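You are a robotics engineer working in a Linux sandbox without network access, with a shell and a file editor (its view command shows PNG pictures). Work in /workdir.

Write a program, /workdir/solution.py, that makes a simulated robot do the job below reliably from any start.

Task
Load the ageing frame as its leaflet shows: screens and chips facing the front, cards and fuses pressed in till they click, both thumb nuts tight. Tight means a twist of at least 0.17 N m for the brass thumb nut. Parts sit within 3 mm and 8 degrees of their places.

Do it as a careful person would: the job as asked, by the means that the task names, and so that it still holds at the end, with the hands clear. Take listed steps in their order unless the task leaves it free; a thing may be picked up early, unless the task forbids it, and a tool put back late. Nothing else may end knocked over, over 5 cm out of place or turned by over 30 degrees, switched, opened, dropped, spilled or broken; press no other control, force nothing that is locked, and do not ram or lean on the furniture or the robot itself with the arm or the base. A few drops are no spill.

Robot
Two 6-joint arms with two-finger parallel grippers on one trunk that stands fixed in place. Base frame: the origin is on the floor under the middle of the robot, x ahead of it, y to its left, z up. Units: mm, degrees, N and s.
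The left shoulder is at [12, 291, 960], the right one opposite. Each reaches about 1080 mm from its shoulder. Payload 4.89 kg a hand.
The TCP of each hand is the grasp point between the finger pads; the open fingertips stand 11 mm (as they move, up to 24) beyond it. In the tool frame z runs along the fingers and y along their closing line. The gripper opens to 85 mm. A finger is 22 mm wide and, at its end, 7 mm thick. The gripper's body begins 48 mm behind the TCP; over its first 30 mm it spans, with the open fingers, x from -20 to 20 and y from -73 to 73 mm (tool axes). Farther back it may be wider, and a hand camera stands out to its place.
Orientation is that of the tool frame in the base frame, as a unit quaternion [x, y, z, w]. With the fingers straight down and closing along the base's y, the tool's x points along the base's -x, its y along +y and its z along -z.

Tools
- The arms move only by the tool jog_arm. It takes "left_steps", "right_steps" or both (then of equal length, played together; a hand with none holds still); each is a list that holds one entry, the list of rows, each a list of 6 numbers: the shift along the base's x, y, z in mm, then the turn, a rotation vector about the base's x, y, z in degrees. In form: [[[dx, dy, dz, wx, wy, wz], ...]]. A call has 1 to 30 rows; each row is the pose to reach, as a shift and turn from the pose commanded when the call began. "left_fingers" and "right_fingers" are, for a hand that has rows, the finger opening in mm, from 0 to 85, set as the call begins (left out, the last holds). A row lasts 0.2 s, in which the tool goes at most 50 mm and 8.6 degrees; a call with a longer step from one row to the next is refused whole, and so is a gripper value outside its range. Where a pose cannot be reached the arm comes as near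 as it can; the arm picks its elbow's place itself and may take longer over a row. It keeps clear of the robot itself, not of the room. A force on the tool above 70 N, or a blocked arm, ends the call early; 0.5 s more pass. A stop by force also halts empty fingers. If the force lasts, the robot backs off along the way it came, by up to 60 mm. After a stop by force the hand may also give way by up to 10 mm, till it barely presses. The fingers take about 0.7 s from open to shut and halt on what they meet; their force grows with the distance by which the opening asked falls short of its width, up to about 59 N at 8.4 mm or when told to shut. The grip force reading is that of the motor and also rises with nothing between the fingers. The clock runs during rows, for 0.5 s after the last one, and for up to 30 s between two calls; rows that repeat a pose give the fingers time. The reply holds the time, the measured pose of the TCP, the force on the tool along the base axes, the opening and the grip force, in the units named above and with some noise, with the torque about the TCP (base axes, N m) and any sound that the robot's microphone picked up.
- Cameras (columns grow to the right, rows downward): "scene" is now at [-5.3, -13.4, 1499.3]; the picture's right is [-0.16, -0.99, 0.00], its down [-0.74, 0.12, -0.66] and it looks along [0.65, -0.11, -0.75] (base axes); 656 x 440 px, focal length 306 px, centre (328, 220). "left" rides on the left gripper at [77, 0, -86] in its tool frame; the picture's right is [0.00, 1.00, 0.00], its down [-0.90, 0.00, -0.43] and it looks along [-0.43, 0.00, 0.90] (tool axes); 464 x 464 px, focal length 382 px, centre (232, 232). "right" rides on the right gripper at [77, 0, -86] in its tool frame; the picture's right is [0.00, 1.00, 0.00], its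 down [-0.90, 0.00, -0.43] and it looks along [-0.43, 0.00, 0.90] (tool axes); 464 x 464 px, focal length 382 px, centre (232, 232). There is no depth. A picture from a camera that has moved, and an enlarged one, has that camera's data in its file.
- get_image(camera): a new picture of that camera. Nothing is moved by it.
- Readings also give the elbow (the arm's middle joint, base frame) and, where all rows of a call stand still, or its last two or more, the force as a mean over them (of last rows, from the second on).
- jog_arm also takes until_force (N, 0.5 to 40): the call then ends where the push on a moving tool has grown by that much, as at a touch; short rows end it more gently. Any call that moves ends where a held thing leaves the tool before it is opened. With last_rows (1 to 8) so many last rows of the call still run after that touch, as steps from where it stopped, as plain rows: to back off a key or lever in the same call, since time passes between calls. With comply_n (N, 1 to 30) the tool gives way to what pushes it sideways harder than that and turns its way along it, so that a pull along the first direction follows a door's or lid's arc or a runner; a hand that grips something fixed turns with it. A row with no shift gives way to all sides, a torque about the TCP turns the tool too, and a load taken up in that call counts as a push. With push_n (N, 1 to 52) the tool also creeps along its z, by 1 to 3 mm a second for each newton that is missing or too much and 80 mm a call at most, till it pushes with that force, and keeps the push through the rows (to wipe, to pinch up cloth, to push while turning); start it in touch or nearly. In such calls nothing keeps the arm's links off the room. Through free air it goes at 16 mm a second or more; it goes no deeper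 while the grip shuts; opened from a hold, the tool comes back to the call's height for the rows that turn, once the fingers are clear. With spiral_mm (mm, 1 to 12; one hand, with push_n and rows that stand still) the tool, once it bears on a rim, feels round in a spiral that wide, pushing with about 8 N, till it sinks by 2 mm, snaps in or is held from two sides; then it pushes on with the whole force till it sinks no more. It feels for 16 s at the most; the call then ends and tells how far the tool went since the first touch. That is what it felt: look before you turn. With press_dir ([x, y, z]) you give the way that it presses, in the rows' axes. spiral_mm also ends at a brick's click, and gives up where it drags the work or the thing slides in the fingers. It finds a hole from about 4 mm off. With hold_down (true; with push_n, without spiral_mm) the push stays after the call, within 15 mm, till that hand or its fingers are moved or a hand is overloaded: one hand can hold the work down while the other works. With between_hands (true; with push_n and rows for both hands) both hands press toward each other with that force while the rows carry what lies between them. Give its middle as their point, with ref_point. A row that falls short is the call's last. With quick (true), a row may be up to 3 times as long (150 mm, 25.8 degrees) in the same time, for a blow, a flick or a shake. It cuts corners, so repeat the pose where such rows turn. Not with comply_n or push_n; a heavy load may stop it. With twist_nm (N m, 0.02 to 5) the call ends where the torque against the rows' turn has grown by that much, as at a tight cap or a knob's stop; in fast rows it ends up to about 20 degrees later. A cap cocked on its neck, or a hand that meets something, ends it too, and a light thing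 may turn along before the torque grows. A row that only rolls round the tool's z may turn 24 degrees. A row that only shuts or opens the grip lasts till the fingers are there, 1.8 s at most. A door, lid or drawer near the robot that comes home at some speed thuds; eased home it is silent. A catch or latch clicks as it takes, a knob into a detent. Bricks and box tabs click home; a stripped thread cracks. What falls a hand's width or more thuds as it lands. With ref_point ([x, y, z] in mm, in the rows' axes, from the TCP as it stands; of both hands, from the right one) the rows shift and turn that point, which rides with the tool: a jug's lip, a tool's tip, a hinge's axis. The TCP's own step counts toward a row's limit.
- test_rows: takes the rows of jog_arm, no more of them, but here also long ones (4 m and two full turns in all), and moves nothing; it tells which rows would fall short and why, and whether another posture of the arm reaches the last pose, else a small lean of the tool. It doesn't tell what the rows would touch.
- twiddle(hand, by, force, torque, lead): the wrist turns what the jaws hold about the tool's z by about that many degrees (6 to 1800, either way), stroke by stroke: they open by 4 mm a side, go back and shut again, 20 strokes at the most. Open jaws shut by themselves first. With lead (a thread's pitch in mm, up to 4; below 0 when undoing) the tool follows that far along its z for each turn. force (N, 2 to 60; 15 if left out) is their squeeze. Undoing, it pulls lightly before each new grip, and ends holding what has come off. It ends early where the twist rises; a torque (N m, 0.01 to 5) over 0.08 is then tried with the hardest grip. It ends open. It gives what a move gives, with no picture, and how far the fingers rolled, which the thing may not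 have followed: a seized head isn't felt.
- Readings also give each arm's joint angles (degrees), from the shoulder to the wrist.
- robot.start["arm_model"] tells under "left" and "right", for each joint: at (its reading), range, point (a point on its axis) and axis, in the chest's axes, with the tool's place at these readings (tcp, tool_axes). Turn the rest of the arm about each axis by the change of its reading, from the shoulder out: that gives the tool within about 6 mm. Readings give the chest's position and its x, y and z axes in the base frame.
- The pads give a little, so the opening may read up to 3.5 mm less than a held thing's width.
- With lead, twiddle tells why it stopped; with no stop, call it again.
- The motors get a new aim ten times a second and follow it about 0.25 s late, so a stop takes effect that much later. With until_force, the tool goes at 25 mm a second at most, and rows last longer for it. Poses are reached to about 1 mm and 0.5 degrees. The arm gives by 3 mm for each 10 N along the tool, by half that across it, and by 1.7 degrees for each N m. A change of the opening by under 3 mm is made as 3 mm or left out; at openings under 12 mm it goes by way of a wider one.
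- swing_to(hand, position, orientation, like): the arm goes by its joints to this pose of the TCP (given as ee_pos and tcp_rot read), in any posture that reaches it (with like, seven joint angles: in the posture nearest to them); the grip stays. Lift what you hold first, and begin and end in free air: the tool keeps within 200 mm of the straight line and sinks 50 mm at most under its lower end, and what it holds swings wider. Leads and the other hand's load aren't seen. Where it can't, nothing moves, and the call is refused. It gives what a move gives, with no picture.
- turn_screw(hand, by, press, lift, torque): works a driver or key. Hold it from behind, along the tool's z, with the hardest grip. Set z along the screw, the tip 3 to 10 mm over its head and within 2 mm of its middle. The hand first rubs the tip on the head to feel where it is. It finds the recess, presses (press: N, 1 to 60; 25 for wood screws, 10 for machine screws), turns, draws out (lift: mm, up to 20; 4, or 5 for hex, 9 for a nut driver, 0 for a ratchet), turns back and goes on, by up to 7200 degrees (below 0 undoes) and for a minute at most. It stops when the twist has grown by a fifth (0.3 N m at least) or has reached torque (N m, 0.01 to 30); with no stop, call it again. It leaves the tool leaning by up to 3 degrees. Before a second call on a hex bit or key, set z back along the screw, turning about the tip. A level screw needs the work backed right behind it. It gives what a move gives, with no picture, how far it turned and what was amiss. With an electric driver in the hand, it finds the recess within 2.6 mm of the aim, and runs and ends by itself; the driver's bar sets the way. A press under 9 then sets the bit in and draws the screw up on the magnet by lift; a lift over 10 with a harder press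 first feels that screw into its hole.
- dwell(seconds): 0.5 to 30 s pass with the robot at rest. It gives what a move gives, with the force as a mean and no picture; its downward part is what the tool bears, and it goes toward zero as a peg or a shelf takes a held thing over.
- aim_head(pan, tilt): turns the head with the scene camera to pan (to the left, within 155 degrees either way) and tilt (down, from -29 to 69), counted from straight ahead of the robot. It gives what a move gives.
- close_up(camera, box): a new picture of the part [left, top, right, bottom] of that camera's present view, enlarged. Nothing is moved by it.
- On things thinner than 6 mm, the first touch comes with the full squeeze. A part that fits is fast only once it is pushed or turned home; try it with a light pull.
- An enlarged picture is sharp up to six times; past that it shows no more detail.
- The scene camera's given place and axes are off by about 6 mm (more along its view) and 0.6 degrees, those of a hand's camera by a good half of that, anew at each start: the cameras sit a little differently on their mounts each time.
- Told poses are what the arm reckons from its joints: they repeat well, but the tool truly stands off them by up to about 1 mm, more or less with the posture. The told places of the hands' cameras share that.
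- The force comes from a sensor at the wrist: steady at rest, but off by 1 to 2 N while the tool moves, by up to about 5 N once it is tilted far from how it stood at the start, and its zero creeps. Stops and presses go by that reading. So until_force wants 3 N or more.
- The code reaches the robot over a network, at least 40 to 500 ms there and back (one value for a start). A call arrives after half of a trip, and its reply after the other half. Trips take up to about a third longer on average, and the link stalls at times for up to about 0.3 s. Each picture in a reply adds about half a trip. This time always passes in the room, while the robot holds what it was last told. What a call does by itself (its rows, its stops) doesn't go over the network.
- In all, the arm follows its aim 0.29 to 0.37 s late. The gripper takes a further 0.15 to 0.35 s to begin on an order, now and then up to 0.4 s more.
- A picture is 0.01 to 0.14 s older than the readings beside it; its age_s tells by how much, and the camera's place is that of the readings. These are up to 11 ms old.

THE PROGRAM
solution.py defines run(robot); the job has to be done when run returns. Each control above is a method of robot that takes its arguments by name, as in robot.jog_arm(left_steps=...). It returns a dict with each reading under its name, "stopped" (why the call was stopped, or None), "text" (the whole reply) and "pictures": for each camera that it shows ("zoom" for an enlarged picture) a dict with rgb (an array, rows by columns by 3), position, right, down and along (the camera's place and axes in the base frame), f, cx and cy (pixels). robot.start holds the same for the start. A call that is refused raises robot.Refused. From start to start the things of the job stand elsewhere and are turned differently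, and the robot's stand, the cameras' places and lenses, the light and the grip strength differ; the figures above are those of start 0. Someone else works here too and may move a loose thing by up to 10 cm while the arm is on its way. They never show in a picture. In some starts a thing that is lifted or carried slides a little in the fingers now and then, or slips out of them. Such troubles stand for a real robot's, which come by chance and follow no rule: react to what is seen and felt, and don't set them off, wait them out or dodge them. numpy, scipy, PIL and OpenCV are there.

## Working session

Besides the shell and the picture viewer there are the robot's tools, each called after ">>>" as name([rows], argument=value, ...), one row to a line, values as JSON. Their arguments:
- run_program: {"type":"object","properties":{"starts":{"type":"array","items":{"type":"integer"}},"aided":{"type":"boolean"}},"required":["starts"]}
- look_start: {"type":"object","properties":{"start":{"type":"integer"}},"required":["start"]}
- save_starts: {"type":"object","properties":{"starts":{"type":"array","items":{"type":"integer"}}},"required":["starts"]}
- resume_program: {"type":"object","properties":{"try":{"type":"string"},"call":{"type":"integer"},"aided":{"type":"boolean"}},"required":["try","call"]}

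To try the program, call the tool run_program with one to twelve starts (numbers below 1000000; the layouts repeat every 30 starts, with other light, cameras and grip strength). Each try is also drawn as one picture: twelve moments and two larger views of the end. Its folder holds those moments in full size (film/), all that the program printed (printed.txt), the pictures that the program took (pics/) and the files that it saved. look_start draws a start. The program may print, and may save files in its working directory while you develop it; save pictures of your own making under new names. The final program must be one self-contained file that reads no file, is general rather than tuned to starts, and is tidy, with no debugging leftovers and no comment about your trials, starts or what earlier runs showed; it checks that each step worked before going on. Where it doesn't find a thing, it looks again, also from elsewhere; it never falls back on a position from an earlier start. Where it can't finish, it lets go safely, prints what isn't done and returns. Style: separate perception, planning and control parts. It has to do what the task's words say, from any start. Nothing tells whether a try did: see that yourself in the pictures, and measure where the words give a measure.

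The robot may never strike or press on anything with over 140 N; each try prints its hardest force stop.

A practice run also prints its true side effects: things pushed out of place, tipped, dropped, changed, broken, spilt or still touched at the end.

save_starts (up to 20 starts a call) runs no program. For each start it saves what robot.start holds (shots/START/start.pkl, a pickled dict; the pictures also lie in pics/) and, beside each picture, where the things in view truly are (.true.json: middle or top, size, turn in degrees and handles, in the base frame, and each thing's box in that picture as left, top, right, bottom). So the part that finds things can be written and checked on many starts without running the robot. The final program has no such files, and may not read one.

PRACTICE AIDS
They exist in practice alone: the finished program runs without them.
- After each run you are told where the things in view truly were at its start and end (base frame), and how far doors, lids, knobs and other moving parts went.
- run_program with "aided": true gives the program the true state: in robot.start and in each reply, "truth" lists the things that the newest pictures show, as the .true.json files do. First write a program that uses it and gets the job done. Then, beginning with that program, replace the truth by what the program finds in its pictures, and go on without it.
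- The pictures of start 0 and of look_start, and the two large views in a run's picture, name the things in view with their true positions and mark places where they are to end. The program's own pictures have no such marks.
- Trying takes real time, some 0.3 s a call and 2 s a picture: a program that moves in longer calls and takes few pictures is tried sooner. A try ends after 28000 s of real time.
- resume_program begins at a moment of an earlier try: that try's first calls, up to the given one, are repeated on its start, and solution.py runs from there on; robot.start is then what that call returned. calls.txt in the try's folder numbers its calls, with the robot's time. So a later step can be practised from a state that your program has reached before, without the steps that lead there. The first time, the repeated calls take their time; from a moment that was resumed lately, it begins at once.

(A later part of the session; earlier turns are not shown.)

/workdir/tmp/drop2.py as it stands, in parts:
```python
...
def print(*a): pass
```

```bash
cd /workdir && cat tmp/stress2.py; for s in 0 7 3; do echo == $s; tail -12 runs/057_start$s/stress.txt; done; grep -n "take" runs/057_start7/log.txt | head -30
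```

```text
_take = Trip.take
class Done(Exception): pass
def take(self):
    arm, grip = self.arm, self.grip
    tool = self.thing.pose @ grip.pose
    lean = 180 - tilt_of(tool)
    if not (self.kind is FUSE and grip.by_touch and isinstance(grip, Grip) and lean > 20): return _take(self)
    rng = np.random.default_rng(int(self.station.link.robot.start['pictures']['scene']['rgb'].sum()))
    self.station.travel(arm, over(tool, 30), grip.opening); arm.settle(over(tool, 30))
    centre = self.thing.middle; out = open('stress.txt', 'w'); t0 = time.time(); stats = {}
    for k in range(2000):
        if time.time() - t0 > 1300: break
        variant = 'lift' if k % 3 == 0 else 'direct'
        u = rng.uniform((-2, -1, -0.9), (2, 1, 0.9)); side = tool[:3, 1]; fwd = np.cross(side, Z)
        aim = shift(*centre + u[1] * fwd + u[2] * side) @ turn(Z * u[0]) @ shift(*-centre) @ tool
        arm.move(raised(aim, 3.5 + rng.uniform()), 8)
        arm.feel(raised(arm.pose, aim[2, 3] - 2.5 - arm.pose[2, 3]), 4, 1.0); z0 = arm.pose[2, 3]; f0 = arm.reading('ft_force')[2]
        if variant == 'lift': arm.move(raised(arm.pose, 1.2), 3)
        r = arm.play([arm.pose], 0); w = arm.width
        out.write(f"{k} {variant} z {z0:.1f} F0 {f0} m {length(r[arm.side + '_mean force']):.1f} w {w} z1 {arm.pose[2, 3]:.1f} {u.round(2)} {r['stopped']}\n"); out.flush()
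        s = stats.setdefault(variant, [0, 0]); s[0] += 1; s[1] += bool(r['stopped'])
        arm.set_fingers(grip.opening)
        if r['stopped'] or not 18 < w < 20: break
    print(round(lean), stats, w); raise Done
Trip.take = take
def run(robot):
    job = Job(Logged(robot)); job.seats = [s for s in job.seats if s.kind is FUSE]
    job.station.review = lambda seats: None
    try: job.station.set_up()
    except Trouble: return
    try:
        while job.undone(): job.work_on(job.undone()[0])
    except (Done, Trouble) as e: print(type(e).__name__)
== 0
19 direct z 762.6 F0 1.3 m 1.7 w 19.2 z1 762.8 [ 0.46 -0.92 -0.84] None
20 direct z 762.5 F0 2.3 m 2.5 w 18.7 z1 762.7 [-1.32 -0.53  0.42] None
21 lift z 762.6 F0 1.7 m 1.8 w 18.7 z1 763.6 [-1.51  0.26 -0.13] None
22 direct z 762.6 F0 1.9 m 2.2 w 18.7 z1 762.7 [0.45 0.82 0.44] None
23 direct z 762.5 F0 1.7 m 2.0 w 18.7 z1 762.6 [-0.08  0.59 -0.76] None
24 lift z 762.9 F0 4.0 m 2.4 w 18.7 z1 763.1 [-0.31 -0.53  0.71] None
25 direct z 762.4 F0 1.5 m 2.6 w 18.7 z1 762.6 [1.43 0.42 0.85] None
26 direct z 762.5 F0 3.7 m 5.6 w 18.7 z1 762.6 [0.53 0.68 0.79] None
27 lift z 762.5 F0 1.4 m 1.8 w 18.7 z1 763.9 [-0.7   0.23  0.78] None
28 direct z 762.3 F0 4.1 m 4.3 w 18.7 z1 762.7 [1.54 0.49 0.42] None
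29 direct z 762.7 F0 3.6 m 4.2 w 19.2 z1 762.8 [-1.31  0.41 -0.6 ] None
30 lift z 762.5 F0 4.0 m 7.1 w 11.2 z1 772.2 [ 1.38 -0.48  0.28] stopped in row 1 (right hand): the force on the tool passed its limit at 70 N (the readings are from after the stop); the commanded pose is now the measured one
== 7
22 direct z 790.9 F0 1.0 m 2.8 w 19.1 z1 791.0 [ 0.3   0.05 -0.31] None
23 direct z 790.9 F0 1.1 m 3.0 w 18.8 z1 791.0 [-0.02  0.45  0.66] None
24 lift z 790.8 F0 1.0 m 2.6 w 18.8 z1 791.8 [-1.72  0.9   0.84] None
25 direct z 790.6 F0 0.4 m 2.8 w 18.8 z1 790.8 [-1.4  -0.22  0.41] None
26 direct z 790.7 F0 1.1 m 3.2 w 18.8 z1 790.9 [-0.5  -0.01  0.45] None
27 lift z 790.7 F0 1.1 m 2.5 w 18.8 z1 791.6 [-0.92  0.67 -0.62] None
28 direct z 790.8 F0 1.2 m 2.9 w 18.8 z1 790.9 [-0.51 -0.34 -0.54] None
29 direct z 790.9 F0 0.5 m 2.8 w 18.8 z1 791.1 [-0.6   0.95  0.74] None
30 lift z 790.5 F0 3.5 m 2.9 w 18.8 z1 790.7 [-0.21 -0.54  0.76] None
31 direct z 790.6 F0 0.7 m 2.8 w 18.8 z1 790.7 [ 1.   -0.47 -0.3 ] None
32 direct z 790.5 F0 0.7 m 2.8 w 18.8 z1 790.6 [ 0.18 -0.53  0.84] None
33 lift z 790.7 F0 1.1 m 2.5 w 0.0 z1 791.7 [-1.16  0.39  0.42] None
== 3
21 lift z 790.6 F0 1.4 m 1.1 w 18.9 z1 791.5 [-1.57  0.53 -0.24] None
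22 direct z 790.5 F0 1.5 m 1.4 w 18.9 z1 790.7 [-0.79  0.82  0.03] None
23 direct z 790.5 F0 3.4 m 6.6 w 18.9 z1 790.7 [-0.54 -0.24 -0.76] None
24 lift z 790.6 F0 1.2 m 0.9 w 18.9 z1 791.4 [-1.48 -0.11  0.09] None
25 direct z 790.3 F0 1.6 m 1.5 w 19.2 z1 790.5 [ 0.96 -0.86 -0.86] None
26 direct z 790.4 F0 1.2 m 1.4 w 18.9 z1 790.6 [-1.36 -0.5   0.29] None
27 lift z 790.3 F0 1.9 m 1.2 w 18.9 z1 791.5 [ 1.47  0.84 -0.52] None
28 direct z 790.2 F0 2.0 m 2.1 w 18.9 z1 790.4 [-1.84 -0.45 -0.87] None
29 direct z 790.4 F0 2.0 m 1.9 w 18.9 z1 790.6 [ 1.13 -0.8   0.11] None
30 lift z 790.2 F0 4.5 m 1.6 w 18.9 z1 790.5 [-1.98  0.62 -0.71] None
31 direct z 790.5 F0 2.0 m 2.0 w 18.9 z1 790.7 [-1.74  0.46 -0.78] None
32 direct z 790.5 F0 1.6 m 1.5 w 0.0 z1 790.6 [ 1.87  0.24 -0.1 ] stopped in row 1 (right hand): the held thing left the tool; the commanded pose is now the measured one
88:[40 90s] take 0.01 5.20 [ 0.14 -0.28  0.01] [-0.  -0.  -0.1]
91:[44 95s]   as taken [ 0.09  0.    0.06 -0.01  0.01  0.    0.    0.01 -0.01  0.01] 0.94 17.00 9.42
127:[64 133s] take -0.19 5.20 [ 0.63  0.14 -0.1 ] [-0.12  0.3   0.04]
130:[68 138s]   as taken [ 0.14  0.    0.1  -0.01  0.02  0.    0.    0.02 -0.    0.  ] 1.00 17.00 7.01
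177:[94 218s] take -1.00 0.00 [-0.28  0.49 -0.1 ] [-0.26 -0.19  0.32]
200:[109 273s] take -1.00 18.80 [ 0.44  0.52 -0.1 ] [ 0.12 -0.11 -0.27]
203:[113 279s]   as taken [ 0.13  0.    0.09  0.01  0.02 -0.    0.    0.02  0.02  0.  ] 0.94 25.00 13.01
```

```bash
cd /workdir && cat src/52_grips.py; grep -n "def set_fingers" -A25 src/70_control.py; grep -n "def feel" -A25 src/70_control.py;  grep -n "def move" -A25 src/70_control.py
```

```text
class Grip:
    """A way to hold a part: pose is the tool's pose in the part's frame.

    The fingers close on point, along the part's y when spin is 0, and reach past it by bite. A lean
    above 0 raises the camera's side; aside moves the pads toward the camera. play is the room at each pad
    before the fingers close. With by_touch, the fingertips feel for the surface that the part lies on.
    With sideways, the part's x counts as its up. roll tips the hand about the part's x.
    """

    def __init__(self, point, spin, lean, bite, width, play=5.0, cost=0.0, aside=0.0, by_touch=False, sideways=False,
                 roll=0.0):
        self.pose = (shift(*point) @ turn(X * roll) @ turn(Y * 90 * sideways) @ turn(Z * spin) @ turn(Y * lean)
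                     @ FINGERS_DOWN @ shift(aside, 0, bite - tip_reach(width)))
        self.width, self.opening, self.cost, self.by_touch = width, width + 2 * play, cost, by_touch
        self.least_width = max(width / 2, width - 3)
        self.label = (tuple(point), spin, lean, play, 'touch' * by_touch, 'sideways' * sideways, roll)  #dev


class Pinch:
    """A grip that is made up for a part in a tight spot."""

    by_touch = True

    def __init__(self, pose, width, opening, cost):
        self.pose, self.width, self.opening, self.cost = pose, width, opening, cost
        self.least_width = min(width / 2, 3.0)
        self.label = ('pinch', width, opening, cost)  #dev

    def resembles(self, other):
        return length(step_between(self.pose, other.pose) * (1, 1, 1, 0.2, 0.2, 0.2)) < 4


def either_way(*angles):
    return [sign * angle for angle in angles for sign in (1, -1)]


FACES, EDGES = (0, 180), (90, -90)
LEANS = [0] + either_way(10, 20, 28, 35, 42)
SLANTS = either_way(33, 39, 45, 52, 60, 75, 90, 105, 120, 135)


def flat_grips(point, width, depth, leans, play, cost, sideways=False):
    """Grips by the edges of a part that lies on a face: the fingertips reach down to depth below a point in it.

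    At a lean of 90 the tool stands square on the face; otherwise a corner of each pad holds the part.
    Below 62 the same grip can then hold the part upright.
    """
    grips = []
    for spin, lean in itertools.product(EDGES, leans):
        under = -depth * np.sign(spin) * np.sign(lean)
        aside = 0.0 if abs(lean) == 90 else -11.0 * np.sign(lean) * np.sign(90 - abs(lean))
        grips.append(Grip(point + under * Y, spin, lean, 0, width, play, cost, aside, True, sideways))
    return grips


def all_round(point, spins, bite, width, play, cost, sideways=False):
    """Grips on a point from every side."""
    return [Grip(point, spin, lean, bite, width, play, cost, sideways=sideways)
            for spin in spins for lean in range(-165, 181, 15)]


def card_grips(width):
    return ([Grip((0, 0, 39), spin, lean, 8, 8, 4.5) for spin in FACES for lean in LEANS]
            + [Grip((0, 0, 28), spin, lean, 9, width, 4, 3.0) for spin in EDGES for lean in LEANS])


def fallen_card_grips(width):
    return (flat_grips((0, 0, 39), width, 2.9, SLANTS, 3.5, 2.0) + all_round((0, 0, 39), EDGES, 5, width, 3.5, 1.5)
            + all_round((0, 0, 16), EDGES, 7, width, 3.5, 4.0) + all_round((0, 0, 39), FACES, 4, 8, 4.5, 1.0)
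            + flat_grips((0, 0, 22), 44, 0.5, SLANTS[4:], 3.5, 5.0, True)
            + all_round((0, 0, 22), EDGES, 7, 44, 3.5, 4.0, True))


GRIPS = {
    PATTERN_CARD: card_grips(52.0),
    DRIVER_CARD: card_grips(34.0),
    FUSE: ([Grip((0, 0, 14), spin, lean, 4.5 - abs(lean) / 9, 5, 4) for spin in FACES for lean in LEANS[:5]]
           + [Grip((0, 0, 14), spin, lean, 4.5 - abs(lean) / 9, 19, 3, 1.0) for spin in EDGES for lean in LEANS[:7]]
           + flat_grips((0, 0, 14.5), 19, 1.8, (-35, -40), 3, 0.0)
           + flat_grips((0, 0, 13), 19, 1.8, (90, -90), 3, 0.0)
           + flat_grips((0, 0, 13), 19, 1.8, (-50, -60, 60, -75, 75, 105, -105, 120, -120, 135), 3, 0.5)),
    BAR: [Grip((x, 0, 1), spin, 0, 0, 16, 5, abs(x) / 20) for spin in FACES for x in (0, 30, -30, 60, -60)],
    NUT: [Grip((0, 0, 4.5), spin, 0, 0, 23, 5) for spin in range(0, 360, 30)],
    CRADLE: ([Grip((x, 0, 9), spin, lean, 6.5 - abs(lean) / 6, 20, 4, abs(x) / 20)
              for spin in FACES for x in (0, -25) for lean in LEANS[:7]]
             + [Grip((40, -6.25, 42), spin, lean, 8, 14, 4, 4.0) for spin in EDGES for lean in LEANS[:7]]
             + [Grip((40, -6.25, 42), spin, lean, 8, 7.5, 5, 6.0) for spin in FACES for lean in LEANS[:7]]),
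    DISPLAY: [Grip((2, 0, 38), spin, lean, 8, 2.3, 5.5, spin / 60) for spin in FACES for lean in LEANS[:7]],
}

# Further grips for a bar that lies close beside something: nearer its ends, or with the hand tipped away.
HEMMED_BAR_GRIPS = [Grip((x, 0, 1 + 18.5 * np.sin(np.radians(abs(roll)))), spin, 0, 0, 16, 3,
                         1 + abs(x) / 30 + abs(roll) / 8, roll=roll)
                    for spin in FACES for x in [0] + either_way(45, 90, 120) for roll in [0] + either_way(4, 8)]

# Further grips for parts that have fallen over.
FALLEN_GRIPS = {
    PATTERN_CARD: fallen_card_grips(52.0),
    DRIVER_CARD: fallen_card_grips(34.0),
    FUSE: [Grip((0, 0, 13), spin, lean, 1.5, 5, 4, 2.0)
           for spin in FACES for lean in either_way(45, 65, 90, 135) + [180]],
    BAR: [Grip((x, 0, 4), spin, lean, 5, 8, 5, abs(x) / 20, sideways=True)
          for spin in EDGES for lean in either_way(90) for x in (0, 50, -50)],
    NUT: [Grip((0, 0, 9), spin, lean, 0.5 if lean % 90 else 4, 23, 4, 2.0)
          for spin in range(0, 360, 30) for lean in either_way(45, 90, 135) + [180]],
    CRADLE: (flat_grips((40, -6.25, 40), 14, 3.1, SLANTS, 4, 3.0) + all_round((40, -6.25, 42), EDGES, 6, 14, 4, 3.0)
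             + all_round((-8, 0, 8), FACES, 4, 20, 4, 3.0) + all_round((-8, 0, 8), EDGES, 5, 16, 4, 3.0, True)),
    DISPLAY: (flat_grips((0, 0, 46), 65.6, 0.75, SLANTS[:12], 3, 5.0)
              + flat_grips((0, 0, 8), 65.6, 0.75, either_way(110, 130, 150), 3, 5.0)
              + flat_grips((-8, 0, 24.25), 48.5, 0.75, either_way(60, 120, 140), 3.5, 4.0, True)
              + flat_grips((20, 0, 24.25), 48.5, 0.75, SLANTS[:12], 3.5, 3.0, True)
              + flat_grips((4, 0, 24.25), 48.5, 0.75, SLANTS[12:], 3.5, 3.0, True)
              + all_round((14, 0, 24.25), EDGES, 6, 48.5, 3.5, 2.0, True)
              + all_round((8, 0, 30), FACES, 4, 2.3, 5.5, 1.0)),
}


def squeeze(points):
    """How the pads would close on a part, given as a point for each mm, from between the fingertips in the tool's axes.

    Gives the risk that it escapes, the middle and the width of what they hold, and the opening that it needs; or None.
    """
    held, rims, passed = (points[(abs(points[:, 0]) < 11 - rim) & (points[:, 2] < -rim)]
                          for rim in (1.8, 0, -1.5))
    if len(held) < 65:
        return None
    low, high = held[:, 1].min(), held[:, 1].max()
    first, second = held[held[:, 1] < low + 0.6][:, ::2], held[held[:, 1] > high - 0.6][:, ::2]
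    skew = KDTree(first).query(second)[0].min() / max(high - low, 1.0)
    middle, width = (low + high) / 2, np.ptp(rims[:, 1])
    wedge, opening = (width - (high - low)) / 1.8, 2 * (np.abs(passed[:, 1] - middle).max() + 2.5)
    if skew > 0.5 or wedge > 1.0 or high - low < 1.5 or opening > WIDE_OPEN:
        return None
    risk = 10 * skew + 4 * wedge + 4 / np.sqrt(min(len(first), len(second))) + 3 * max(1 - len(held) / 2300, 0)
    return risk, middle, width, opening


def pinch_attitudes(thing):
    """Attitudes of the tool in which the pads meet a part's faces squarely. A fuse is small enough to take any."""
    if thing.kind is FUSE:
        return [turn(Z * yaw) @ turn(Y * lean) @ turn(X * roll) @ FINGERS_DOWN
                for yaw, lean, roll in itertools.product(range(0, 180, 10), (0, 25, -25, 42, -42), (0, 12, -12))]
    return [turn(Z * np.degrees(np.arctan2(-x, y))) @ turn(X * np.degrees(np.arcsin(z))) @ turn(Y * lean) @ FINGERS_DOWN
            for x, y, z in thing.pose[:3, :3].T if abs(z) < 0.6 for lean in range(-50, 51, 10)]


def is_near(solid, thing):
    """Whether a solid may be in the way of fingers that take a part."""
    return clearance([solid], thing.solids(), 45.0) < 45.0


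def pinches(thing, obstacles):
    """Grips on a part for which the fingers have room: the safest for each attitude of the tool."""
    firm, limp = ([GLASS], [PULL_TAB, FLEX_TAIL]) if thing.kind is DISPLAY else (thing.kind.bulk, [])
    body = carry(thing.pose, np.concatenate([lattice(solid) for solid in firm]))
    near = [solid for solid in obstacles if is_near(solid, thing)] + carried(thing.pose, limp)
    found = []
    for attitude in pinch_attitudes(thing):
        points, holds = carry(inverse(attitude), body), []
        for aside in np.arange(points[:, 0].min() - 6, points[:, 0].max() + 6, thing.kind.span / 12):
            strip = points[abs(points[:, 0] - aside) < 12.5]
            strip = strip[strip[:, 2] < strip[:, 2].min() + 16]
            for depth in strip[:, 2].min() + np.arange(2.5, 14, 0.75):
                tips = carry(attitude, box((aside - 11, aside + 11), [strip[:, 1].mean()], [depth]))
                hold = tips[:, 2].min() > body[:, 2].min() - 1.5 and squeeze(strip - (aside, 0, depth))
                if hold:
                    risk, middle, width, opening = hold
                    holds.append((risk + (180 - tilt_of(attitude)) / 25,
                                  attitude @ shift(aside, middle, depth - tip_reach(width)), width, opening))
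        for risk, tool, width, opening in sorted(holds, key=lambda hold: hold[0]):
            fingers = finger_solids(width) + finger_solids(opening)
            if all(clearance(carried(raised(tool, rise), fingers), near, 2.0) > 0.3 + rise for rise in (0.9, 0.0)):
                found += [Pinch(inverse(thing.pose) @ tool @ turn(Z * spin), width, opening, risk) for spin in FACES]
                break
    fresh = [pinch for pinch in found if not any(pinch.resembles(other) for other in thing.failed)]
    return sorted(fresh, key=lambda pinch: pinch.cost)[:60]


def hover_pose(tool, distance=55.0):
    """Pose short of a grip, from which the hand's camera has the part in its middle."""
    return tool @ shift(z=-distance)


def viewpoint(chain, camera_seat, point, yaw, lean, distance):
    """Pose of a tool whose camera looks at a point from a distance. It leans toward the arm's shoulder."""
    outward = np.radians(chain.bearing(point))
    attitude = turn(np.array([np.sin(outward), -np.cos(outward), 0]) * lean) @ turn(Z * yaw) @ FINGERS_DOWN
    return shift(*point) @ attitude @ shift(*-carry(camera_seat, Z * distance))


def over(tool, height):
    """Pose from which the open fingers come down on a grip: above it, in the plane of the pads."""
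    upward = Z - tool[:3, 1] * tool[2, 1]
    return shift(*upward * height / length(upward)) @ tool
127:    def set_fingers(self, opening):
128-        self.play([self.pose], opening)
129-        return self.width
130-
131-
132-class Camera:
133-    """The scene camera, or the one on an arm. mount corrects its told place."""
134-
135-    def __init__(self, link, name, arms, arm=None):
136-        self.link, self.name, self.arms, self.arm = link, name, arms, arm
137-        self.whole = View(link.readings["pictures"][name])
138-        self.seat = inverse(arm.pose) @ self.whole.told if arm else self.whole.told
139-        self.mount = None
140-
141-    def aim(self, pan, tilt):
142-        """Turns the head, which bears the scene camera."""
143-        self.link.call("aim_head", pan=pan, tilt=tilt)
144-        self.seat = self.look().told
145-
146-    def look(self, points=None, margin=1.0, tiles=1):
147-        """A new picture. With points it is enlarged round them; it may be put together from tiles x tiles."""
148-        pose = self.arm.pose @ self.seat if self.arm else self.seat
149-        size, zoom, middle = self.whole.size, 1.0, self.whole.centre
150-        if points is not None:
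151-            pixels = self.whole.project(points, pose if self.mount is None else pose @ self.mount) + 0.5
152-            zoom = min(6.0 / tiles, float(np.min(size / (margin * np.ptp(pixels, axis=0) + 1))))
101:    def feel(self, pose, force, stride):
102-        """Moves straight to a pose, but stops at a touch. Tells whether it was stopped."""
103-        return bool(self.play(paced([self.pose, pose], stride), until_force=force)["stopped"])
104-
105-    def shove(self, force, travel):
106-        """Pushes straight down till the force is reached, on something that may give by so much.
107-
108-        The arm gives more along the tool than across it, so its aim leans a little the way of the tool.
109-        """
110-        along = self.pose[:3, 2]
111-        way = -Z - 0.5 * along * along[2]
112-        self.feel(shift(*way / -way[2] * (max(travel, 0) + force / 2 + 4)) @ self.pose, force, force / 16)
113-
114-    def press(self, force, **options):
115-        """Pushes straight down with a force. The push stays till ease is called."""
116-        self.play([self.pose] * 4, push_n=force, press_dir=[0, 0, -1], **options)
117-
118-    def ease(self):
119-        """Takes a push back."""
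120-        for _ in range(3):
121-            if self.reading("ft_force")[2] > 5.0:
122-                self.press(2)
123-
124-    def twiddle(self, by, torque, lead):
125-        return self.link.call("twiddle", hand=self.side, by=by, force=20, torque=torque, lead=lead)
126-
84:    def move(self, pose, stride, opening=None):
85-        return self.follow(paced([self.pose, pose], stride), opening)
86-
87-    def settle(self, pose):
88-        """Comes to a pose as exactly as it can.
89-
90-        The arm skips or rounds very short steps, so it takes a run-up; and it stops with some scatter, so that later
91-        misses are made up for only in part.
92-        """
93-        for share in (1, 1 / 2, 1 / 3):
94-            aim = stepped(self.pose, share * step_between(self.pose, pose))
95-            self.follow(paced([self.pose, stepped(aim, self.RUN_UP)], 8.0) + [aim])
96-            miss = step_between(self.pose, pose)
97-            log('settle', miss)  #dev
98-            if length(miss[:2]) < 0.3 and length(miss[3:]) < 0.4:
99-                break
100-
101-    def feel(self, pose, force, stride):
102-        """Moves straight to a pose, but stops at a touch. Tells whether it was stopped."""
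103-        return bool(self.play(paced([self.pose, pose], stride), until_force=force)["stopped"])
104-
105-    def shove(self, force, travel):
106-        """Pushes straight down till the force is reached, on something that may give by so much.
107-
108-        The arm gives more along the tool than across it, so its aim leans a little the way of the tool.
109-        """
```

```bash
cd /workdir && sed -n 160,215p runs/057_start7/log.txt | cut -c1-220; grep -h "take" runs/057_start*/log.txt | cut -c1-100; ls runs/057_start0 runs/057_start0/film
```

```text
[84 184s] study fuse 2 [ 245.5  -133.6   -25.87   51.61   89.68   89.03] 0.99 159.00 (([-0.2  0.8  0.7], 90, 90, (740.00, 745.00)))
[84 184s] MOVE fuse 3 (rest, [ 53.25 -38.25   2.6   84.92  35.18  35.18]) right ((0.00, -1.80, 13.00), -90, -90, 3, touch, , 0.00) 22.01 from [ 245.49 -133.6   -25.4    53.28   89.77   89.77]
[85 204s]   > jog_arm r 13 {right_fingers:85.00} [ 740.2 -421.3  819. ] F [-0.3  0.1  0.3] M [-0.04 -0.04 -0.04] w 85.30 g 0.10 
[86 204s] facing fuse -2.44 0.98 0.83 ((1.76, -0.68))
[86 204s] inspect fuse 2 [ 245.49 -133.42  -25.43   53.1    90.03   90.07] moved [ 0.13  0.13 -0.03  0.06 -0.01  0.37] 0.98 116.00
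[86 204s]   together [ 0.11  0.13 -0.67 -3.03 -0.75 -0.4 ] 1.00 275.00
[87 207s]   > jog_arm r 6 {right_fingers:25.00} [ 741.4 -421.2  795.3] F [0.1 0.1 0.1] M [-0.01  0.03 -0.02] w 24.40 g 0.10 
[88 208s]   > jog_arm r 3 {} [ 740.9 -421.6  795.2] F [ 0.3 -0.4  0.2] M [0.07 0.05 0.  ] w 24.40 g 0.10 
[88 208s] settle [-0.09  0.09 -0.4  -0.18 -0.44 -0.2 ]
[89 210s]   > jog_arm r 3 {} [ 740.7 -421.9  795.1] F [ 0.2 -0.3 -0.1] M [ 0.03  0.01 -0.01] w 24.40 g 0.10 
[89 210s] settle [ 0.11  0.39 -0.3   0.05  0.34  0.27]
[90 211s]   > jog_arm r 3 {} [ 740.2 -421.9  794.4] F [ 0.  -0.1 -0.1] M [ 0.02  0.01 -0.01] w 24.40 g 0.10 
[90 211s] settle [ 0.61  0.39  0.4   0.19 -0.26 -0.32]
[91 213s]   > jog_arm r 6 {until_force:4} [ 740.4 -421.9  770.7] F [ 0.6 -0.3  0. ] M [0.03 0.11 0.01] w 24.40 g 0.10 
[92 216s]   > jog_arm r 9 {until_force:4} [ 740.3 -422.   763.8] F [ 0.2 -0.1  0.6] M [ 0.    0.02 -0.02] w 24.40 g 0.00 stopped in row 9 (right hand): touch
[93 217s]   > jog_arm r 2 {} [ 740.4 -421.9  764.7] F [-0.1 -0.1 -0.2] M [ 0.   -0.01 -0.02] w 24.40 g 0.00 
[94 218s]   > jog_arm r 1 {right_fingers:0.00} [ 740.4 -421.9  764.7] F [ 0.  -0.4 -0.1] M [ 0.03 -0.01 -0.02] w 0.00 g 40.90 
[94 218s] take -1.00 0.00 [-0.28  0.49 -0.1 ] [-0.26 -0.19  0.32]
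[95 220s]   > jog_arm r 1 {right_fingers:25.00} [ 740.4 -421.9  764.7] F [ 0.2 -0.3 -0.1] M [ 0.02  0.02 -0.02] w 24.90 g 0.10 
[96 222s]   > jog_arm r 6 {} [ 740.5 -422.   790.2] F [ 0.  -0.5 -0.7] M [ 0.05 -0.01 -0.06] w 24.90 g 0.00 
[96 222s] MISHAP fuse 3 the fingers didn't get hold of it
[97 239s]   > jog_arm r 11 {right_fingers:85.00} [ 608.3 -367.6  849.7] F [ 0.1 -0.5  0. ] M [ 0.03  0.04 -0.01] w 85.30 g 0.00 
[99 244s]   > jog_arm r 17 {right_fingers:85.00} [ 608.3 -389.3  850.1] F [0.3 0.2 0. ] M [-0.04  0.06  0.  ] w 85.30 g 0.00 
[100 244s] any pose fuse [98.] [1.] (1)
[100 244s] facing fuse -5.73 1.00 0.95 ((2.21, -0.53), (2.42, -0.57))
[100 244s] study fuse 2 [ 132.64 -192.28  -25.87   40.7   101.99  103.11] 1.00 156.00 (([0.3 0.8 0.5], 90, 90, (740.00, 745.00)))
[100 244s] MOVE fuse 3 (rest, [ 53.25 -38.25   2.6   84.92  35.18  35.18]) right ((0.00, -1.80, 13.00), -90, -90, 3, touch, , 0.00) 22.03 from [ 132.64 -192.29  -25.4    40.    102.35  102.35]
[101 259s]   > jog_arm r 11 {right_fingers:85.00} [ 620.4 -379.5  819.8] F [-0.1 -0.5  0.5] M [ 0.05  0.01 -0.02] w 85.30 g 0.00 
[102 259s] facing fuse -2.68 1.00 0.83 ((2.15, -0.53))
[102 259s] inspect fuse 2 [ 132.52 -192.23  -25.42   40.08  102.17  102.28] moved [-0.05  0.13 -0.02 -0.02 -0.07 -0.17] 1.00 114.00
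[102 259s]   together [ 0.01  0.11 -0.52 -0.41 -0.99 -0.33] 1.00 271.00
[103 263s]   > jog_arm r 6 {right_fingers:25.00} [ 619.2 -378.8  795.1] F [ 0.2 -0.3  0. ] M [ 0.04  0.05 -0.03] w 25.50 g 0.10 
[104 264s]   > jog_arm r 3 {} [ 620.6 -378.9  795.2] F [-0.1  0.1 -0.1] M [-0.02  0.    0.  ] w 25.50 g 0.10 
[104 264s] settle [-0.65 -0.19 -0.4  -0.    0.11 -0.07]
[105 266s]   > jog_arm r 3 {} [ 619.9 -379.3  794.5] F [ 0.1 -0.1  0.4] M [ 0.    0.03 -0.03] w 25.50 g 0.20 
[105 266s] settle [ 0.05  0.21  0.3  -0.11 -0.12  0.27]
[106 268s]   > jog_arm r 6 {until_force:4} [ 620.4 -379.4  771.1] F [ 0.1 -0.3 -0.1] M [0.06 0.02 0.01] w 25.50 g 0.00 
[107 270s]   > jog_arm r 9 {until_force:4} [ 620.2 -379.5  763.8] F [ 0.2 -0.1  0.4] M [0.01 0.03 0.  ] w 25.50 g 0.10 stopped in row 9 (right hand): touch
[108 271s]   > jog_arm r 2 {} [ 620.4 -379.6  764.7] F [ 0.3 -0.4  0.4] M [ 0.04  0.04 -0.02] w 25.50 g 0.20 
[109 273s]   > jog_arm r 1 {right_fingers:0.00} [ 620.4 -379.6  764.7] F [-0.1 -0.5  0.5] M [ 0.06 -0.01 -0.01] w 18.80 g 51.20 
[109 273s] take -1.00 18.80 [ 0.44  0.52 -0.1 ] [ 0.12 -0.11 -0.27]
[110 274s]   > jog_arm r 5 {} [ 620.1 -379.5  778.8] F [ 0.  -0.4 -0.6] M [ 0.03  0.01 -0.03] w 18.80 g 50.40 
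[111 279s]   > jog_arm r 18 {} [ 659.4 -228.1  804.7] F [ 0.2 -0.1  0.3] M [-0.04  0.03 -0.02] w 18.80 g 51.10 
[113 279s]   as taken [ 0.13  0.    0.09  0.01  0.02 -0.    0.    0.02  0.02  0.  ] 0.94 25.00 13.01
[113 279s]   slid [ 0.34  0.   -0.01  0.03 -0.1  -0.01  0.    0.    0.02  0.01] 0.94 25.00 14.31
[113 279s] in hand [ 0.13  0.    0.09  0.01  0.02 -0.    0.    0.02  0.02  0.  ] 0.94 25.00 truth (([ 0.6  0.4 -0.3], 90, 90, (780.00, 785.00)))
[113 279s] frame as seen [0. 0. 0.] 0.00 0
[114 283s]   > jog_arm r 3 {} [ 659.7 -228.   804.8] F [ 0.2 -0.1  0. ] M [ 0.01  0.04 -0.02] w 18.80 g 51.00 
[114 283s] settle [-0.05 -0.13 -0.01  0.09 -0.01  0.18]
[114 283s] above [ 53.24 -38.12  14.59  84.88  35.01  35.04]
[115 284s]   > jog_arm r 2 {until_force:4} [ 659.8 -228.   799.4] F [-0.2 -0.2  0.3] M [ 0.02 -0.03 -0.02] w 18.80 g 50.90 
[116 287s]   > jog_arm r 10 {until_force:4} [ 659.6 -228.   792.7] F [ 0.3 -0.3  0.1] M [0.02 0.02 0.  ] w 18.80 g 51.00 stopped in row 10 (right hand): touch
[116 287s] contact [ 53.17 -38.19   2.49  84.88  35.01  35.04]
[117 288s]   > jog_arm r 1 {right_fingers:25.00} [ 659.6 -228.   792.7] F [ 0.2 -0.2  0.3] M [0.03 0.   0.01] w 24.90 g 0.00 
[118 290s]   > jog_arm r 6 {} [ 659.3 -227.8  817.5] F [ 0.2  0.  -0.8] M [-0.02  0.02 -0.05] w 24.90 g 0.10 
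[118 290s] MOVE fuse 3 (rest, [199.84 -36.83 -23.3    0.     0.   179.98]) right ((0.00, -1.80, 14.50), -90, -35, 3, touch, , 0.00) 15.76 from [ 53.17 -38.19   2.6   84.96  35.03  35.03]
[39 90s] take -0.62 5.20 [-0.37 -0.38 -0.32] [ 0.04  0.11 -0.31]
[43 96s]   as taken [-0.03 -0.   -0.03 -0.   -0.01  0.    0.   -0.   -0.01  0.02] 1.00 19.00 11.93
[54 116s]   as taken [-0.11  0.   -0.09  0.   -0.02 -0.    0.   -0.01 -0.01  0.02] 1.00 19.00 10.03
[40 105s] take 0.08 5.20 [ 0.02 -0.36  0.18] [0.2  0.17 0.1 ]
[44 112s]   as taken [ 0.06 -0.    0.05  0.    0.01 -0.   -0.    0.01 -0.01  0.02] 1.00 19.00 11.85
[53 132s]   as taken [-0.07 -0.   -0.05 -0.   -0.02  0.    0.   -0.01 -0.01  0.02] 1.00 19.00 11.71
[74 182s] take 0.19 5.20 [0.25 0.13 0.39] [-0.03  0.26 -0.29]
[78 188s]   as taken [-0.14 -0.   -0.11 -0.01 -0.03  0.    0.   -0.02 -0.01  0.02] 1.00 19.00 9.98
[98 235s] take 0.68 5.20 [ 0.2  -0.01  0.68] [-0.05 -0.11  0.02]
[102 241s]   as taken [ 0.08 -0.    0.06  0.    0.02 -0.   -0.    0.01 -0.01  0.02] 1.00 19.00 11.28
[126 313s] take -0.62 18.90 [-0.26 -0.64  0.48] [0.11 0.23 0.04]
[130 320s]   as taken [ 0.18  0.    0.13 -0.    0.05  0.   -0.    0.02  0.    0.  ] 1.00 24.00 13.12
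[40 98s] take -0.12 5.20 [-0.04 -0.21 -0.02] [ 0.17 -0.19  0.02]
[44 104s]   as taken [ 0.02 -0.    0.01  0.    0.   -0.    0.    0.    0.    0.  ] 1.00 17.00 10.93
[64 147s] take -0.02 5.20 [0.05 0.13 0.08] [ 0.02 -0.26 -0.04]
[68 153s]   as taken [ 0.07  0.    0.04 -0.01  0.01  0.    0.    0.01  0.    0.  ] 1.00 17.00 10.22
[88 196s] take 0.18 5.20 [ 0.04 -0.3   0.08] [ 0.26  0.02 -0.01]
[92 201s]   as taken [ 0.09  0.    0.06 -0.    0.02  0.    0.    0.01  0.    0.  ] 1.00 17.00 10.42
[39 100s] take 0.48 5.10 [ 0.3  -0.41  0.48] [-0.1   0.04  0.16]
[43 106s]   as taken [ 0.14 -0.    0.1   0.    0.03 -0.    0.    0.02  0.    0.  ] 1.00 16.00 5.04
[62 150s] take -0.02 5.10 [ 0.42 -0.07  0.08] [-0.13 -0.32 -0.11]
[66 156s]   as taken [ 0.12  0.    0.08 -0.    0.02  0.    0.    0.02 -0.01  0.02] 1.00 17.00 9.27
[86 202s] take -0.01 5.10 [ 0.11 -0.17  0.09] [-0.04 -0.11 -0.2 ]
[90 208s]   as taken [ 0.04  0.    0.02 -0.    0.    0.    0.    0.    0.    0.  ] 1.00 16.00 10.09
[113 275s] take -0.92 18.90 [ 0.44 -0.08  0.18] [ 0.16 -0.2  -0.15]
[117 281s]   as taken [-0.02  0.   -0.02  0.03 -0.01 -0.01 -0.   -0.    0.    0.  ] 0.97 24.00 14.70
[47 139s] take -0.01 5.10 [ 0.16 -0.39 -0.02] [ 0.36 -0.03 -0.06]
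[51 145s]   as taken [ 0.11  0.    0.07 -0.    0.02  0.    0.    0.01  0.01 -0.02] 1.00 17.00 9.54
[72 187s] take -0.51 5.10 [ 0.31 -0.49 -0.51] [-0.05 -0.11 -0.37]
[76 192s]   as taken [-0.06 -0.   -0.05 -0.   -0.01  0.   -0.   -0.01 -0.01  0.02] 1.00 17.00 9.90
[96 233s] take -0.11 5.10 [ 0.43 -0.18 -0.11] [ 0.17 -0.19 -0.19]
[100 238s]   as taken [-0.13  0.   -0.09  0.   -0.02 -0.   -0.   -0.02  0.01 -0.01] 1.00 17.00 8.24
[111 259s]   as taken [ 0.07  0.    0.04 -0.01  0.01  0.    0.    0.01 -0.01  0.02] 1.00 17.00 9.76
[133 319s] take -0.72 18.80 [0.13 0.41 0.28] [-0.1  -0.35 -0.23]
[137 326s]   as taken [ 0.13 -0.    0.1   0.02  0.03 -0.    0.    0.02 -0.02 -0.  ] 1.00 25.00 14.71
[43 101s] take 0.20 5.30 [ 0.32 -0.1   0.3 ] [ 0.13  0.06 -0.01]
[47 107s]   as taken [-0.1  -0.   -0.08 -0.01 -0.02  0.    0.   -0.01 -0.01  0.02] 1.00 18.00 10.87
[67 146s] take -0.20 5.30 [-0.46 -0.49 -0.3 ] [-0.08  0.15  0.27]
[71 151s]   as taken [ 0.08 -0.    0.05  0.    0.01 -0.   -0.    0.01 -0.01  0.02] 1.00 18.00 10.90
[97 227s] take -1.21 18.90 [ 0.18  0.11 -0.11] [-0.11  0.03 -0.07]
[101 233s]   as taken [ 0.16 -0.    0.12  0.03  0.04 -0.   -0.    0.02 -0.02 -0.  ] 1.00 25.00 13.82
[39 87s] take -0.12 5.10 [ 0.55  0.09 -0.12] [ 0.3   0.12 -0.09]
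[43 92s]   as taken [-0.03 -0.   -0.03 -0.   -0.01  0.    0.   -0.   -0.    0.01] 1.00 17.00 10.68
[64 133s] take -0.41 5.10 [-0.23 -0.35 -0.51] [ 0.11 -0.04 -0.08]
[68 139s]   as taken [ 0.11  0.    0.08 -0.    0.02  0.   -0.    0.02 -0.01  0.02] 1.00 17.00 9.25
[89 180s] take -0.11 5.10 [ 0.17  0.52 -0.21] [-0.04 -0.11  0.  ]
[93 184s]   as taken [-0.14 -0.   -0.1  -0.   -0.02  0.    0.   -0.02 -0.01  0.02] 1.00 17.00 8.76
[102 201s]   as taken [-0.08 -0.   -0.06 -0.01 -0.01  0.    0.   -0.01 -0.01  0.02] 1.00 17.00 10.17
[112 219s]   as taken [-0.04 -0.   -0.03 -0.   -0.01  0.    0.   -0.01  0.01 -0.01] 0.94 17.00 9.82
[40 92s] take 0.68 5.30 [ 0.5  -0.23  0.58] [-0.04 -0.11  0.08]
[44 97s]   as taken [-0.07  0.   -0.06  0.   -0.02 -0.   -0.   -0.01 -0.01  0.02] 1.00 20.00 12.11
[60 131s] take 0.08 5.30 [-0.1  -0.12  0.08] [ 0.02 -0.26 -0.02]
[64 136s]   as taken [-0.01  0.   -0.02  0.   -0.01 -0.    0.   -0.    0.01 -0.02] 1.00 20.00 12.74
[80 170s] take -0.02 5.30 [ 0.25 -0.11 -0.02] [ 0.06 -0.15  0.2 ]
[84 175s]   as taken [-0.05 -0.   -0.04 -0.   -0.01  0.   -0.   -0.01 -0.    0.01] 1.00 21.00 13.20
[108 239s] take -0.92 18.80 [ 0.11 -0.41  0.08] [0.01 0.11 0.05]
[112 246s]   as taken [ 0.15  0.    0.1  -0.02  0.04  0.   -0.    0.02  0.01  0.  ] 0.90 25.00 12.45
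[40 90s] take 0.01 5.20 [ 0.14 -0.28  0.01] [-0.  -0.  -0.1]
[44 95s]   as taken [ 0.09  0.    0.06 -0.01  0.01  0.    0.    0.01 -0.01  0.01] 0.94 17.00 9.42
[64 133s] take -0.19 5.20 [ 0.63  0.14 -0.1 ] [-0.12  0.3   0.04]
[68 138s]   as taken [ 0.14  0.    0.1  -0.01  0.02  0.    0.    0.02 -0.    0.  ] 1.00 17.00 7.01
[94 218s] take -1.00 0.00 [-0.28  0.49 -0.1 ] [-0.26 -0.19  0.32]
[109 273s] take -1.00 18.80 [ 0.44  0.52 -0.1 ] [ 0.12 -0.11 -0.27]
[113 279s]   as taken [ 0.13  0.    0.09  0.01  0.02 -0.    0.    0.02  0.02  0.  ] 0.94 25.00 13.01
[40 101s] take 0.40 5.30 [ 0.01 -0.26  0.4 ] [ 0.04  0.11 -0.04]
[44 107s]   as taken [ 0.1   0.    0.07 -0.    0.02  0.   -0.    0.01 -0.01  0.02] 1.00 21.00 12.70
[55 129s]   as taken [ 0.07  0.    0.05  0.    0.02 -0.   -0.    0.01 -0.    0.  ] 1.00 21.00 13.26
[75 174s] take -0.30 5.30 [ 0.06 -0.26 -0.2 ] [ 0.05  0.11 -0.09]
[79 179s]   as taken [ 0.06  0.    0.04 -0.    0.01  0.   -0.    0.01 -0.01  0.02] 1.00 21.00 13.09
[100 226s] take 0.40 5.30 [-0.58 -0.12 -0.4 ] [0.26 0.02 0.12]
[104 231s]   as taken [ 0.14  0.    0.1  -0.    0.03  0.   -0.    0.02 -0.01  0.02] 1.00 21.00 11.51
[126 300s] take -0.80 18.90 [-0.2   0.46  0.5 ] [-0.07  0.09  0.03]
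[131 310s]   as taken [ 0.19 -0.    0.13  0.01  0.05 -0.   -0.    0.03  0.    0.  ] 1.00 24.00 13.10
runs/057_start0:
calls.txt
film
film.png
log.txt
pics
printed.txt
replies.pkl
solution.py
states.pkl
stress.txt

runs/057_start0/film:
00_0s.png
01_13s.png
02_40s.png
03_78s.png
04_96s.png
05_116s.png
06_161s.png
07_215s.png
08_253s.png
09_313s.png
10_366s.png
11_416s.png
```

```bash
cd /workdir && for d in runs/057_start*; do echo $d; tail -4 $d/stress.txt | cut -c1-130; done; tail -12 runs/057_start0/log.txt | cut -c1-260
```

```text
runs/057_start0
27 lift z 762.5 F0 1.4 m 1.8 w 18.7 z1 763.9 [-0.7   0.23  0.78] None
28 direct z 762.3 F0 4.1 m 4.3 w 18.7 z1 762.7 [1.54 0.49 0.42] None
29 direct z 762.7 F0 3.6 m 4.2 w 19.2 z1 762.8 [-1.31  0.41 -0.6 ] None
30 lift z 762.5 F0 4.0 m 7.1 w 11.2 z1 772.2 [ 1.38 -0.48  0.28] stopped in row 1 (right hand): the force on the tool passed its l
runs/057_start22
31 direct z 790.5 F0 3.5 m 4.7 w 18.9 z1 790.7 [ 0.42  0.58 -0.83] None
32 direct z 790.6 F0 3.9 m 5.0 w 18.9 z1 790.9 [-0.85  0.01 -0.16] None
33 lift z 790.7 F0 3.9 m 4.9 w 18.9 z1 791.5 [-1.89 -0.03 -0.29] None
34 direct z 790.4 F0 3.7 m 4.9 w 0.0 z1 790.5 [ 0.35  0.45 -0.43] stopped in row 1 (right hand): the held thing left the tool; the
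runs/057_start25
67 direct z 766.0 F0 0.3 m 0.9 w 19.1 z1 766.3 [-0.09  0.73 -0.34] None
68 direct z 766.1 F0 0.6 m 0.8 w 19.1 z1 766.4 [ 1.16 -0.53 -0.22] None
69 lift z 766.4 F0 3.1 m 3.6 w 19.1 z1 766.5 [ 1.69 -0.09  0.5 ] None
70 direct z 766.2 F0 0.7 m 1.2 w 0.0 z1 766.4 [-0.26 -0.4  -0.6 ] stopped in row 1 (right hand): the held thing left the tool; the
runs/057_start26
24 lift z 790.8 F0 1.8 m 3.1 w 18.9 z1 791.5 [ 0.67 -0.56  0.35] None
25 direct z 791.1 F0 2.8 m 3.7 w 18.9 z1 791.3 [-1.11  0.16  0.38] None
26 direct z 790.6 F0 2.0 m 3.2 w 18.9 z1 790.8 [-0.02 -0.16  0.27] None
27 lift z 790.6 F0 3.9 m 2.9 w 0.0 z1 790.6 [-0.96  0.07  0.45] stopped in row 1 (right hand): the held thing left the tool; the c
runs/057_start27
27 lift z 790.8 F0 2.9 m 2.4 w 18.8 z1 791.7 [-0.21  0.14  0.22] None
28 direct z 790.7 F0 1.8 m 2.8 w 18.8 z1 791.0 [-1.6   0.12 -0.25] None
29 direct z 790.7 F0 2.1 m 3.0 w 18.8 z1 790.9 [0.75 0.59 0.8 ] None
30 lift z 790.9 F0 1.9 m 2.2 w 0.0 z1 791.8 [-1.5   0.27  0.62] None
runs/057_start3
29 direct z 790.4 F0 2.0 m 1.9 w 18.9 z1 790.6 [ 1.13 -0.8   0.11] None
30 lift z 790.2 F0 4.5 m 1.6 w 18.9 z1 790.5 [-1.98  0.62 -0.71] None
31 direct z 790.5 F0 2.0 m 2.0 w 18.9 z1 790.7 [-1.74  0.46 -0.78] None
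32 direct z 790.5 F0 1.6 m 1.5 w 0.0 z1 790.6 [ 1.87  0.24 -0.1 ] stopped in row 1 (right hand): the held thing left the tool; the
runs/057_start5
32 direct z 762.5 F0 6.2 m 6.4 w 19.2 z1 762.6 [-0.83 -0.19 -0.03] None
33 lift z 762.5 F0 6.7 m 5.9 w 18.8 z1 763.8 [0.86 0.79 0.36] None
34 direct z 762.6 F0 6.1 m 6.0 w 19.2 z1 762.8 [-0.81 -0.53 -0.44] None
35 direct z 762.5 F0 8.8 m 10.6 w 0.0 z1 762.3 [-0.88  0.45 -0.01] stopped in row 1 (right hand): the held thing left the tool; th
runs/057_start6
39 lift z 790.3 F0 2.1 m 2.6 w 18.8 z1 791.6 [-1.76  0.46  0.11] None
40 direct z 790.5 F0 1.9 m 2.6 w 18.8 z1 790.8 [ 1.75 -0.23 -0.62] None
41 direct z 790.4 F0 2.4 m 2.9 w 18.8 z1 790.6 [-0.68 -0.03 -0.2 ] None
42 lift z 790.3 F0 2.2 m 2.4 w 0.0 z1 791.2 [0.81 0.07 0.56] None
runs/057_start7
30 lift z 790.5 F0 3.5 m 2.9 w 18.8 z1 790.7 [-0.21 -0.54  0.76] None
31 direct z 790.6 F0 0.7 m 2.8 w 18.8 z1 790.7 [ 1.   -0.47 -0.3 ] None
32 direct z 790.5 F0 0.7 m 2.8 w 18.8 z1 790.6 [ 0.18 -0.53  0.84] None
33 lift z 790.7 F0 1.1 m 2.5 w 0.0 z1 791.7 [-1.16  0.39  0.42] None
runs/057_start8
47 direct z 790.1 F0 1.3 m 1.7 w 19.2 z1 790.3 [ 1.21 -0.38 -0.4 ] None
48 lift z 790.2 F0 0.7 m 1.4 w 19.2 z1 791.4 [ 0.23 -0.77 -0.29] None
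49 direct z 790.1 F0 1.0 m 1.6 w 18.9 z1 790.3 [-1.34  0.04  0.79] None
50 direct z 790.2 F0 0.7 m 1.6 w 0.0 z1 790.2 [ 1.18  0.82 -0.44] stopped in row 1 (right hand): the held thing left the tool; the
[196 399s]   > jog_arm r 6 {until_force:4} [ 774.4 -448.8  762.3] F [-1.7 -0.5  4.1] M [0.08 0.01 0.1 ] w 24.70 g 0.20 
[197 401s]   > jog_arm r 1 {right_fingers:0.00} [ 773.8 -448.6  762.7] F [-1.4 -1.1  3.8] M [0.12 0.01 0.09] w 18.70 g 54.50 
[198 402s]   > jog_arm r 1 {right_fingers:25.00} [ 774.9 -448.5  762.4] F [-0.8  0.   3.9] M [ 0.14 -0.01  0.11] w 24.70 g 0.10 
[199 403s]   > jog_arm r 2 {} [ 775.9 -448.7  765.5] F [-0.9 -0.4  0.8] M [ 0.11 -0.03  0.1 ] w 24.70 g 0.00 
[200 405s]   > jog_arm r 5 {until_force:4} [ 776.  -448.7  762.7] F [-1.6 -0.9  3.6] M [ 0.12 -0.06  0.11] w 24.70 g 0.00 
[201 407s]   > jog_arm r 1 {right_fingers:0.00} [ 776.1 -448.5  762.8] F [-0.9 -0.8  4.4] M [ 0.13 -0.09  0.15] w 19.20 g 58.50 
[202 408s]   > jog_arm r 1 {right_fingers:25.00} [ 776.3 -448.2  762.5] F [ 0.5 -0.2  3.5] M [ 0.08 -0.05  0.08] w 25.50 g 1.20 
[203 410s]   > jog_arm r 2 {} [ 774.4 -450.   767. ] F [-0.2 -0.4  0.9] M [0.1  0.02 0.03] w 25.50 g 0.10 
[204 412s]   > jog_arm r 6 {until_force:4} [ 774.4 -449.9  762.5] F [-1.9 -0.4  4. ] M [ 0.07 -0.05  0.11] w 25.50 g 0.10 
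[205 413s]   > jog_arm r 2 {} [ 774.4 -449.9  762.5] F [-1.6 -0.6  3.8] M [ 0.09 -0.06  0.12] w 25.50 g 0.00 
[206 414s]   > jog_arm r 1 {right_fingers:0.00} [ 777.  -452.7  772.2] F [-1.  -0.8  1.2] M [ 0.15 -0.04  0.14] w 11.20 g 1.10 stops so far: 1, the hardest at 70 N | stopped in row 1 (right hand): the force on the tool passed its limit at 70 N (the readings ar
[207 415s]   > jog_arm r 1 {right_fingers:25.00} [ 776.9 -452.4  771.7] F [-1.2 -0.1  1.3] M [ 0.13 -0.05  0.15] w 24.70 g 0.00 stops so far: 1, the hardest at 70 N
```

```bash
cd /workdir && sed -n 85,98p runs/057_start7/calls.txt | cut -c1-200; cat runs/057_start7/printed.txt | tail -20 | cut -c1-300; ls tmp/*.py | tr '\n' ' '; cat tmp/res.py
```

```text
85 203.7 s jog_arm
86 203.9 s close_up
87 207.1 s jog_arm
88 208.5 s jog_arm
89 209.8 s jog_arm
90 211.2 s jog_arm
91 213.1 s jog_arm
92 215.8 s jog_arm
93 216.9 s jog_arm
94 218.5 s jog_arm
95 219.8 s jog_arm
96 221.8 s jog_arm
97 239.2 s jog_arm
98 239.4 s close_up
fuse 3: the fingers didn't get hold of it
55 {'lift': [12, 0], 'direct': [22, 0]} 0.0
Done
tmp/cl.py tmp/cl2.py tmp/drop.py tmp/drop2.py tmp/e1.py tmp/e2.py tmp/e3.py tmp/e4.py tmp/e5.py tmp/e6.py tmp/e7.py tmp/e8.py tmp/e9.py tmp/ed.py tmp/endsheet.py tmp/exp1.py tmp/f1.py tmp/f2.py tmp/f3.py tmp/final_v1.py tmp/final_v2.py tmp/final_v3.py tmp/flip.py tmp/fuses_truth.py tmp/g.py tmp/headaway.py tmp/mc.py tmp/n1.py tmp/n2.py tmp/n3.py tmp/n4.py tmp/p1.py tmp/p2.py tmp/ps.py tmp/r1.py tmp/r2.py tmp/r3.py tmp/r4.py tmp/res.py tmp/res2.py tmp/s1.py tmp/s2.py tmp/s3.py tmp/s4.py tmp/stress.py tmp/stress2.py tmp/t.py tmp/t1.py tmp/t10.py tmp/t11.py tmp/t12.py tmp/t13.py tmp/t14.py tmp/t15.py tmp/t16.py tmp/t2.py tmp/t20.py tmp/t21.py tmp/t22.py tmp/t23.py tmp/t24.py tmp/t25.py tmp/t26.py tmp/t27.py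 tmp/t28.py tmp/t3.py tmp/t30.py tmp/t31.py tmp/t32.py tmp/t33.py tmp/t34.py tmp/t4.py tmp/t40.py tmp/t41.py tmp/t42.py tmp/t43.py tmp/t44.py tmp/t45.py tmp/t46.py tmp/t47.py tmp/t48.py tmp/t5.py tmp/t50.py tmp/t51.py tmp/t52.py tmp/t53.py tmp/t6.py tmp/t60.py tmp/t61.py tmp/t62.py tmp/t63.py tmp/t7.py tmp/t8.py tmp/t9.py tmp/v1.py tmp/why.py tmp/x0.py tmp/x1.py def which(robot, cands):
    import glob
    best = []
    for run, n in cands:
        r, _, s = run.partition(':')
        with open(glob.glob(f'/workdir/runs/{int(r):03d}_start{s}')[0] + '/replies.pkl', 'rb') as f:
            acc = {}
            while True:
                k, _, _, rep = pickle.load(f); acc.update(rep)
                if k == n: break
        key = lambda r: np.array(r['right_ee_pos'] if 'right_ee_pos' in robot.start else list(r['pictures'].values())[0]['position'])
        best.append((length(key(acc) - key(robot.start)), run, n))
    assert min(best)[0] < 2, (best, list(robot.start))
    return min(best)[1:]
def run(robot):
    run, n = which(robot, CANDS)
    job = resumed(robot, run, n)
    b = job.station.bench
    b.fuse_rack = b.ground @ shift(200, -88)
    for t in b.loose(FUSE): t.studied = False
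    job.seats = job.seats[:UPTO]
    job.ROUNDS = 1
    try: job.run()
    except (Trouble, robot.Refused) as trouble: log('STOPPED', str(trouble))
CANDS = [('21:3', 273), ('21:11', 200), ('21:15', 217), ('21:2', 223), ('19:1', 246), ('21:8', 286)]
UPTO = 9
```

```bash
cd /workdir && cat > solution.py <<'EOF'
import numpy as np
def fuses(r):
    return [(t.get('name'), t.get('middle') or t.get('top')) for t in r.get('truth', []) if 'fuse' in str(t.get('name')) and 'rack' not in str(t.get('name'))]
def run(robot):
    r = robot.get_image(camera='scene'); print(fuses(r))
    r = robot.get_image(camera='right'); print(fuses(r))
    r = robot.jog_arm(right_steps=[[[0]*6]], right_fingers=0); print(r['text'][:500])
    r = robot.get_image(camera='scene'); print(fuses(r))
    r = robot.get_image(camera='right'); print(fuses(r))
EOF
```

```text
(no output)
```

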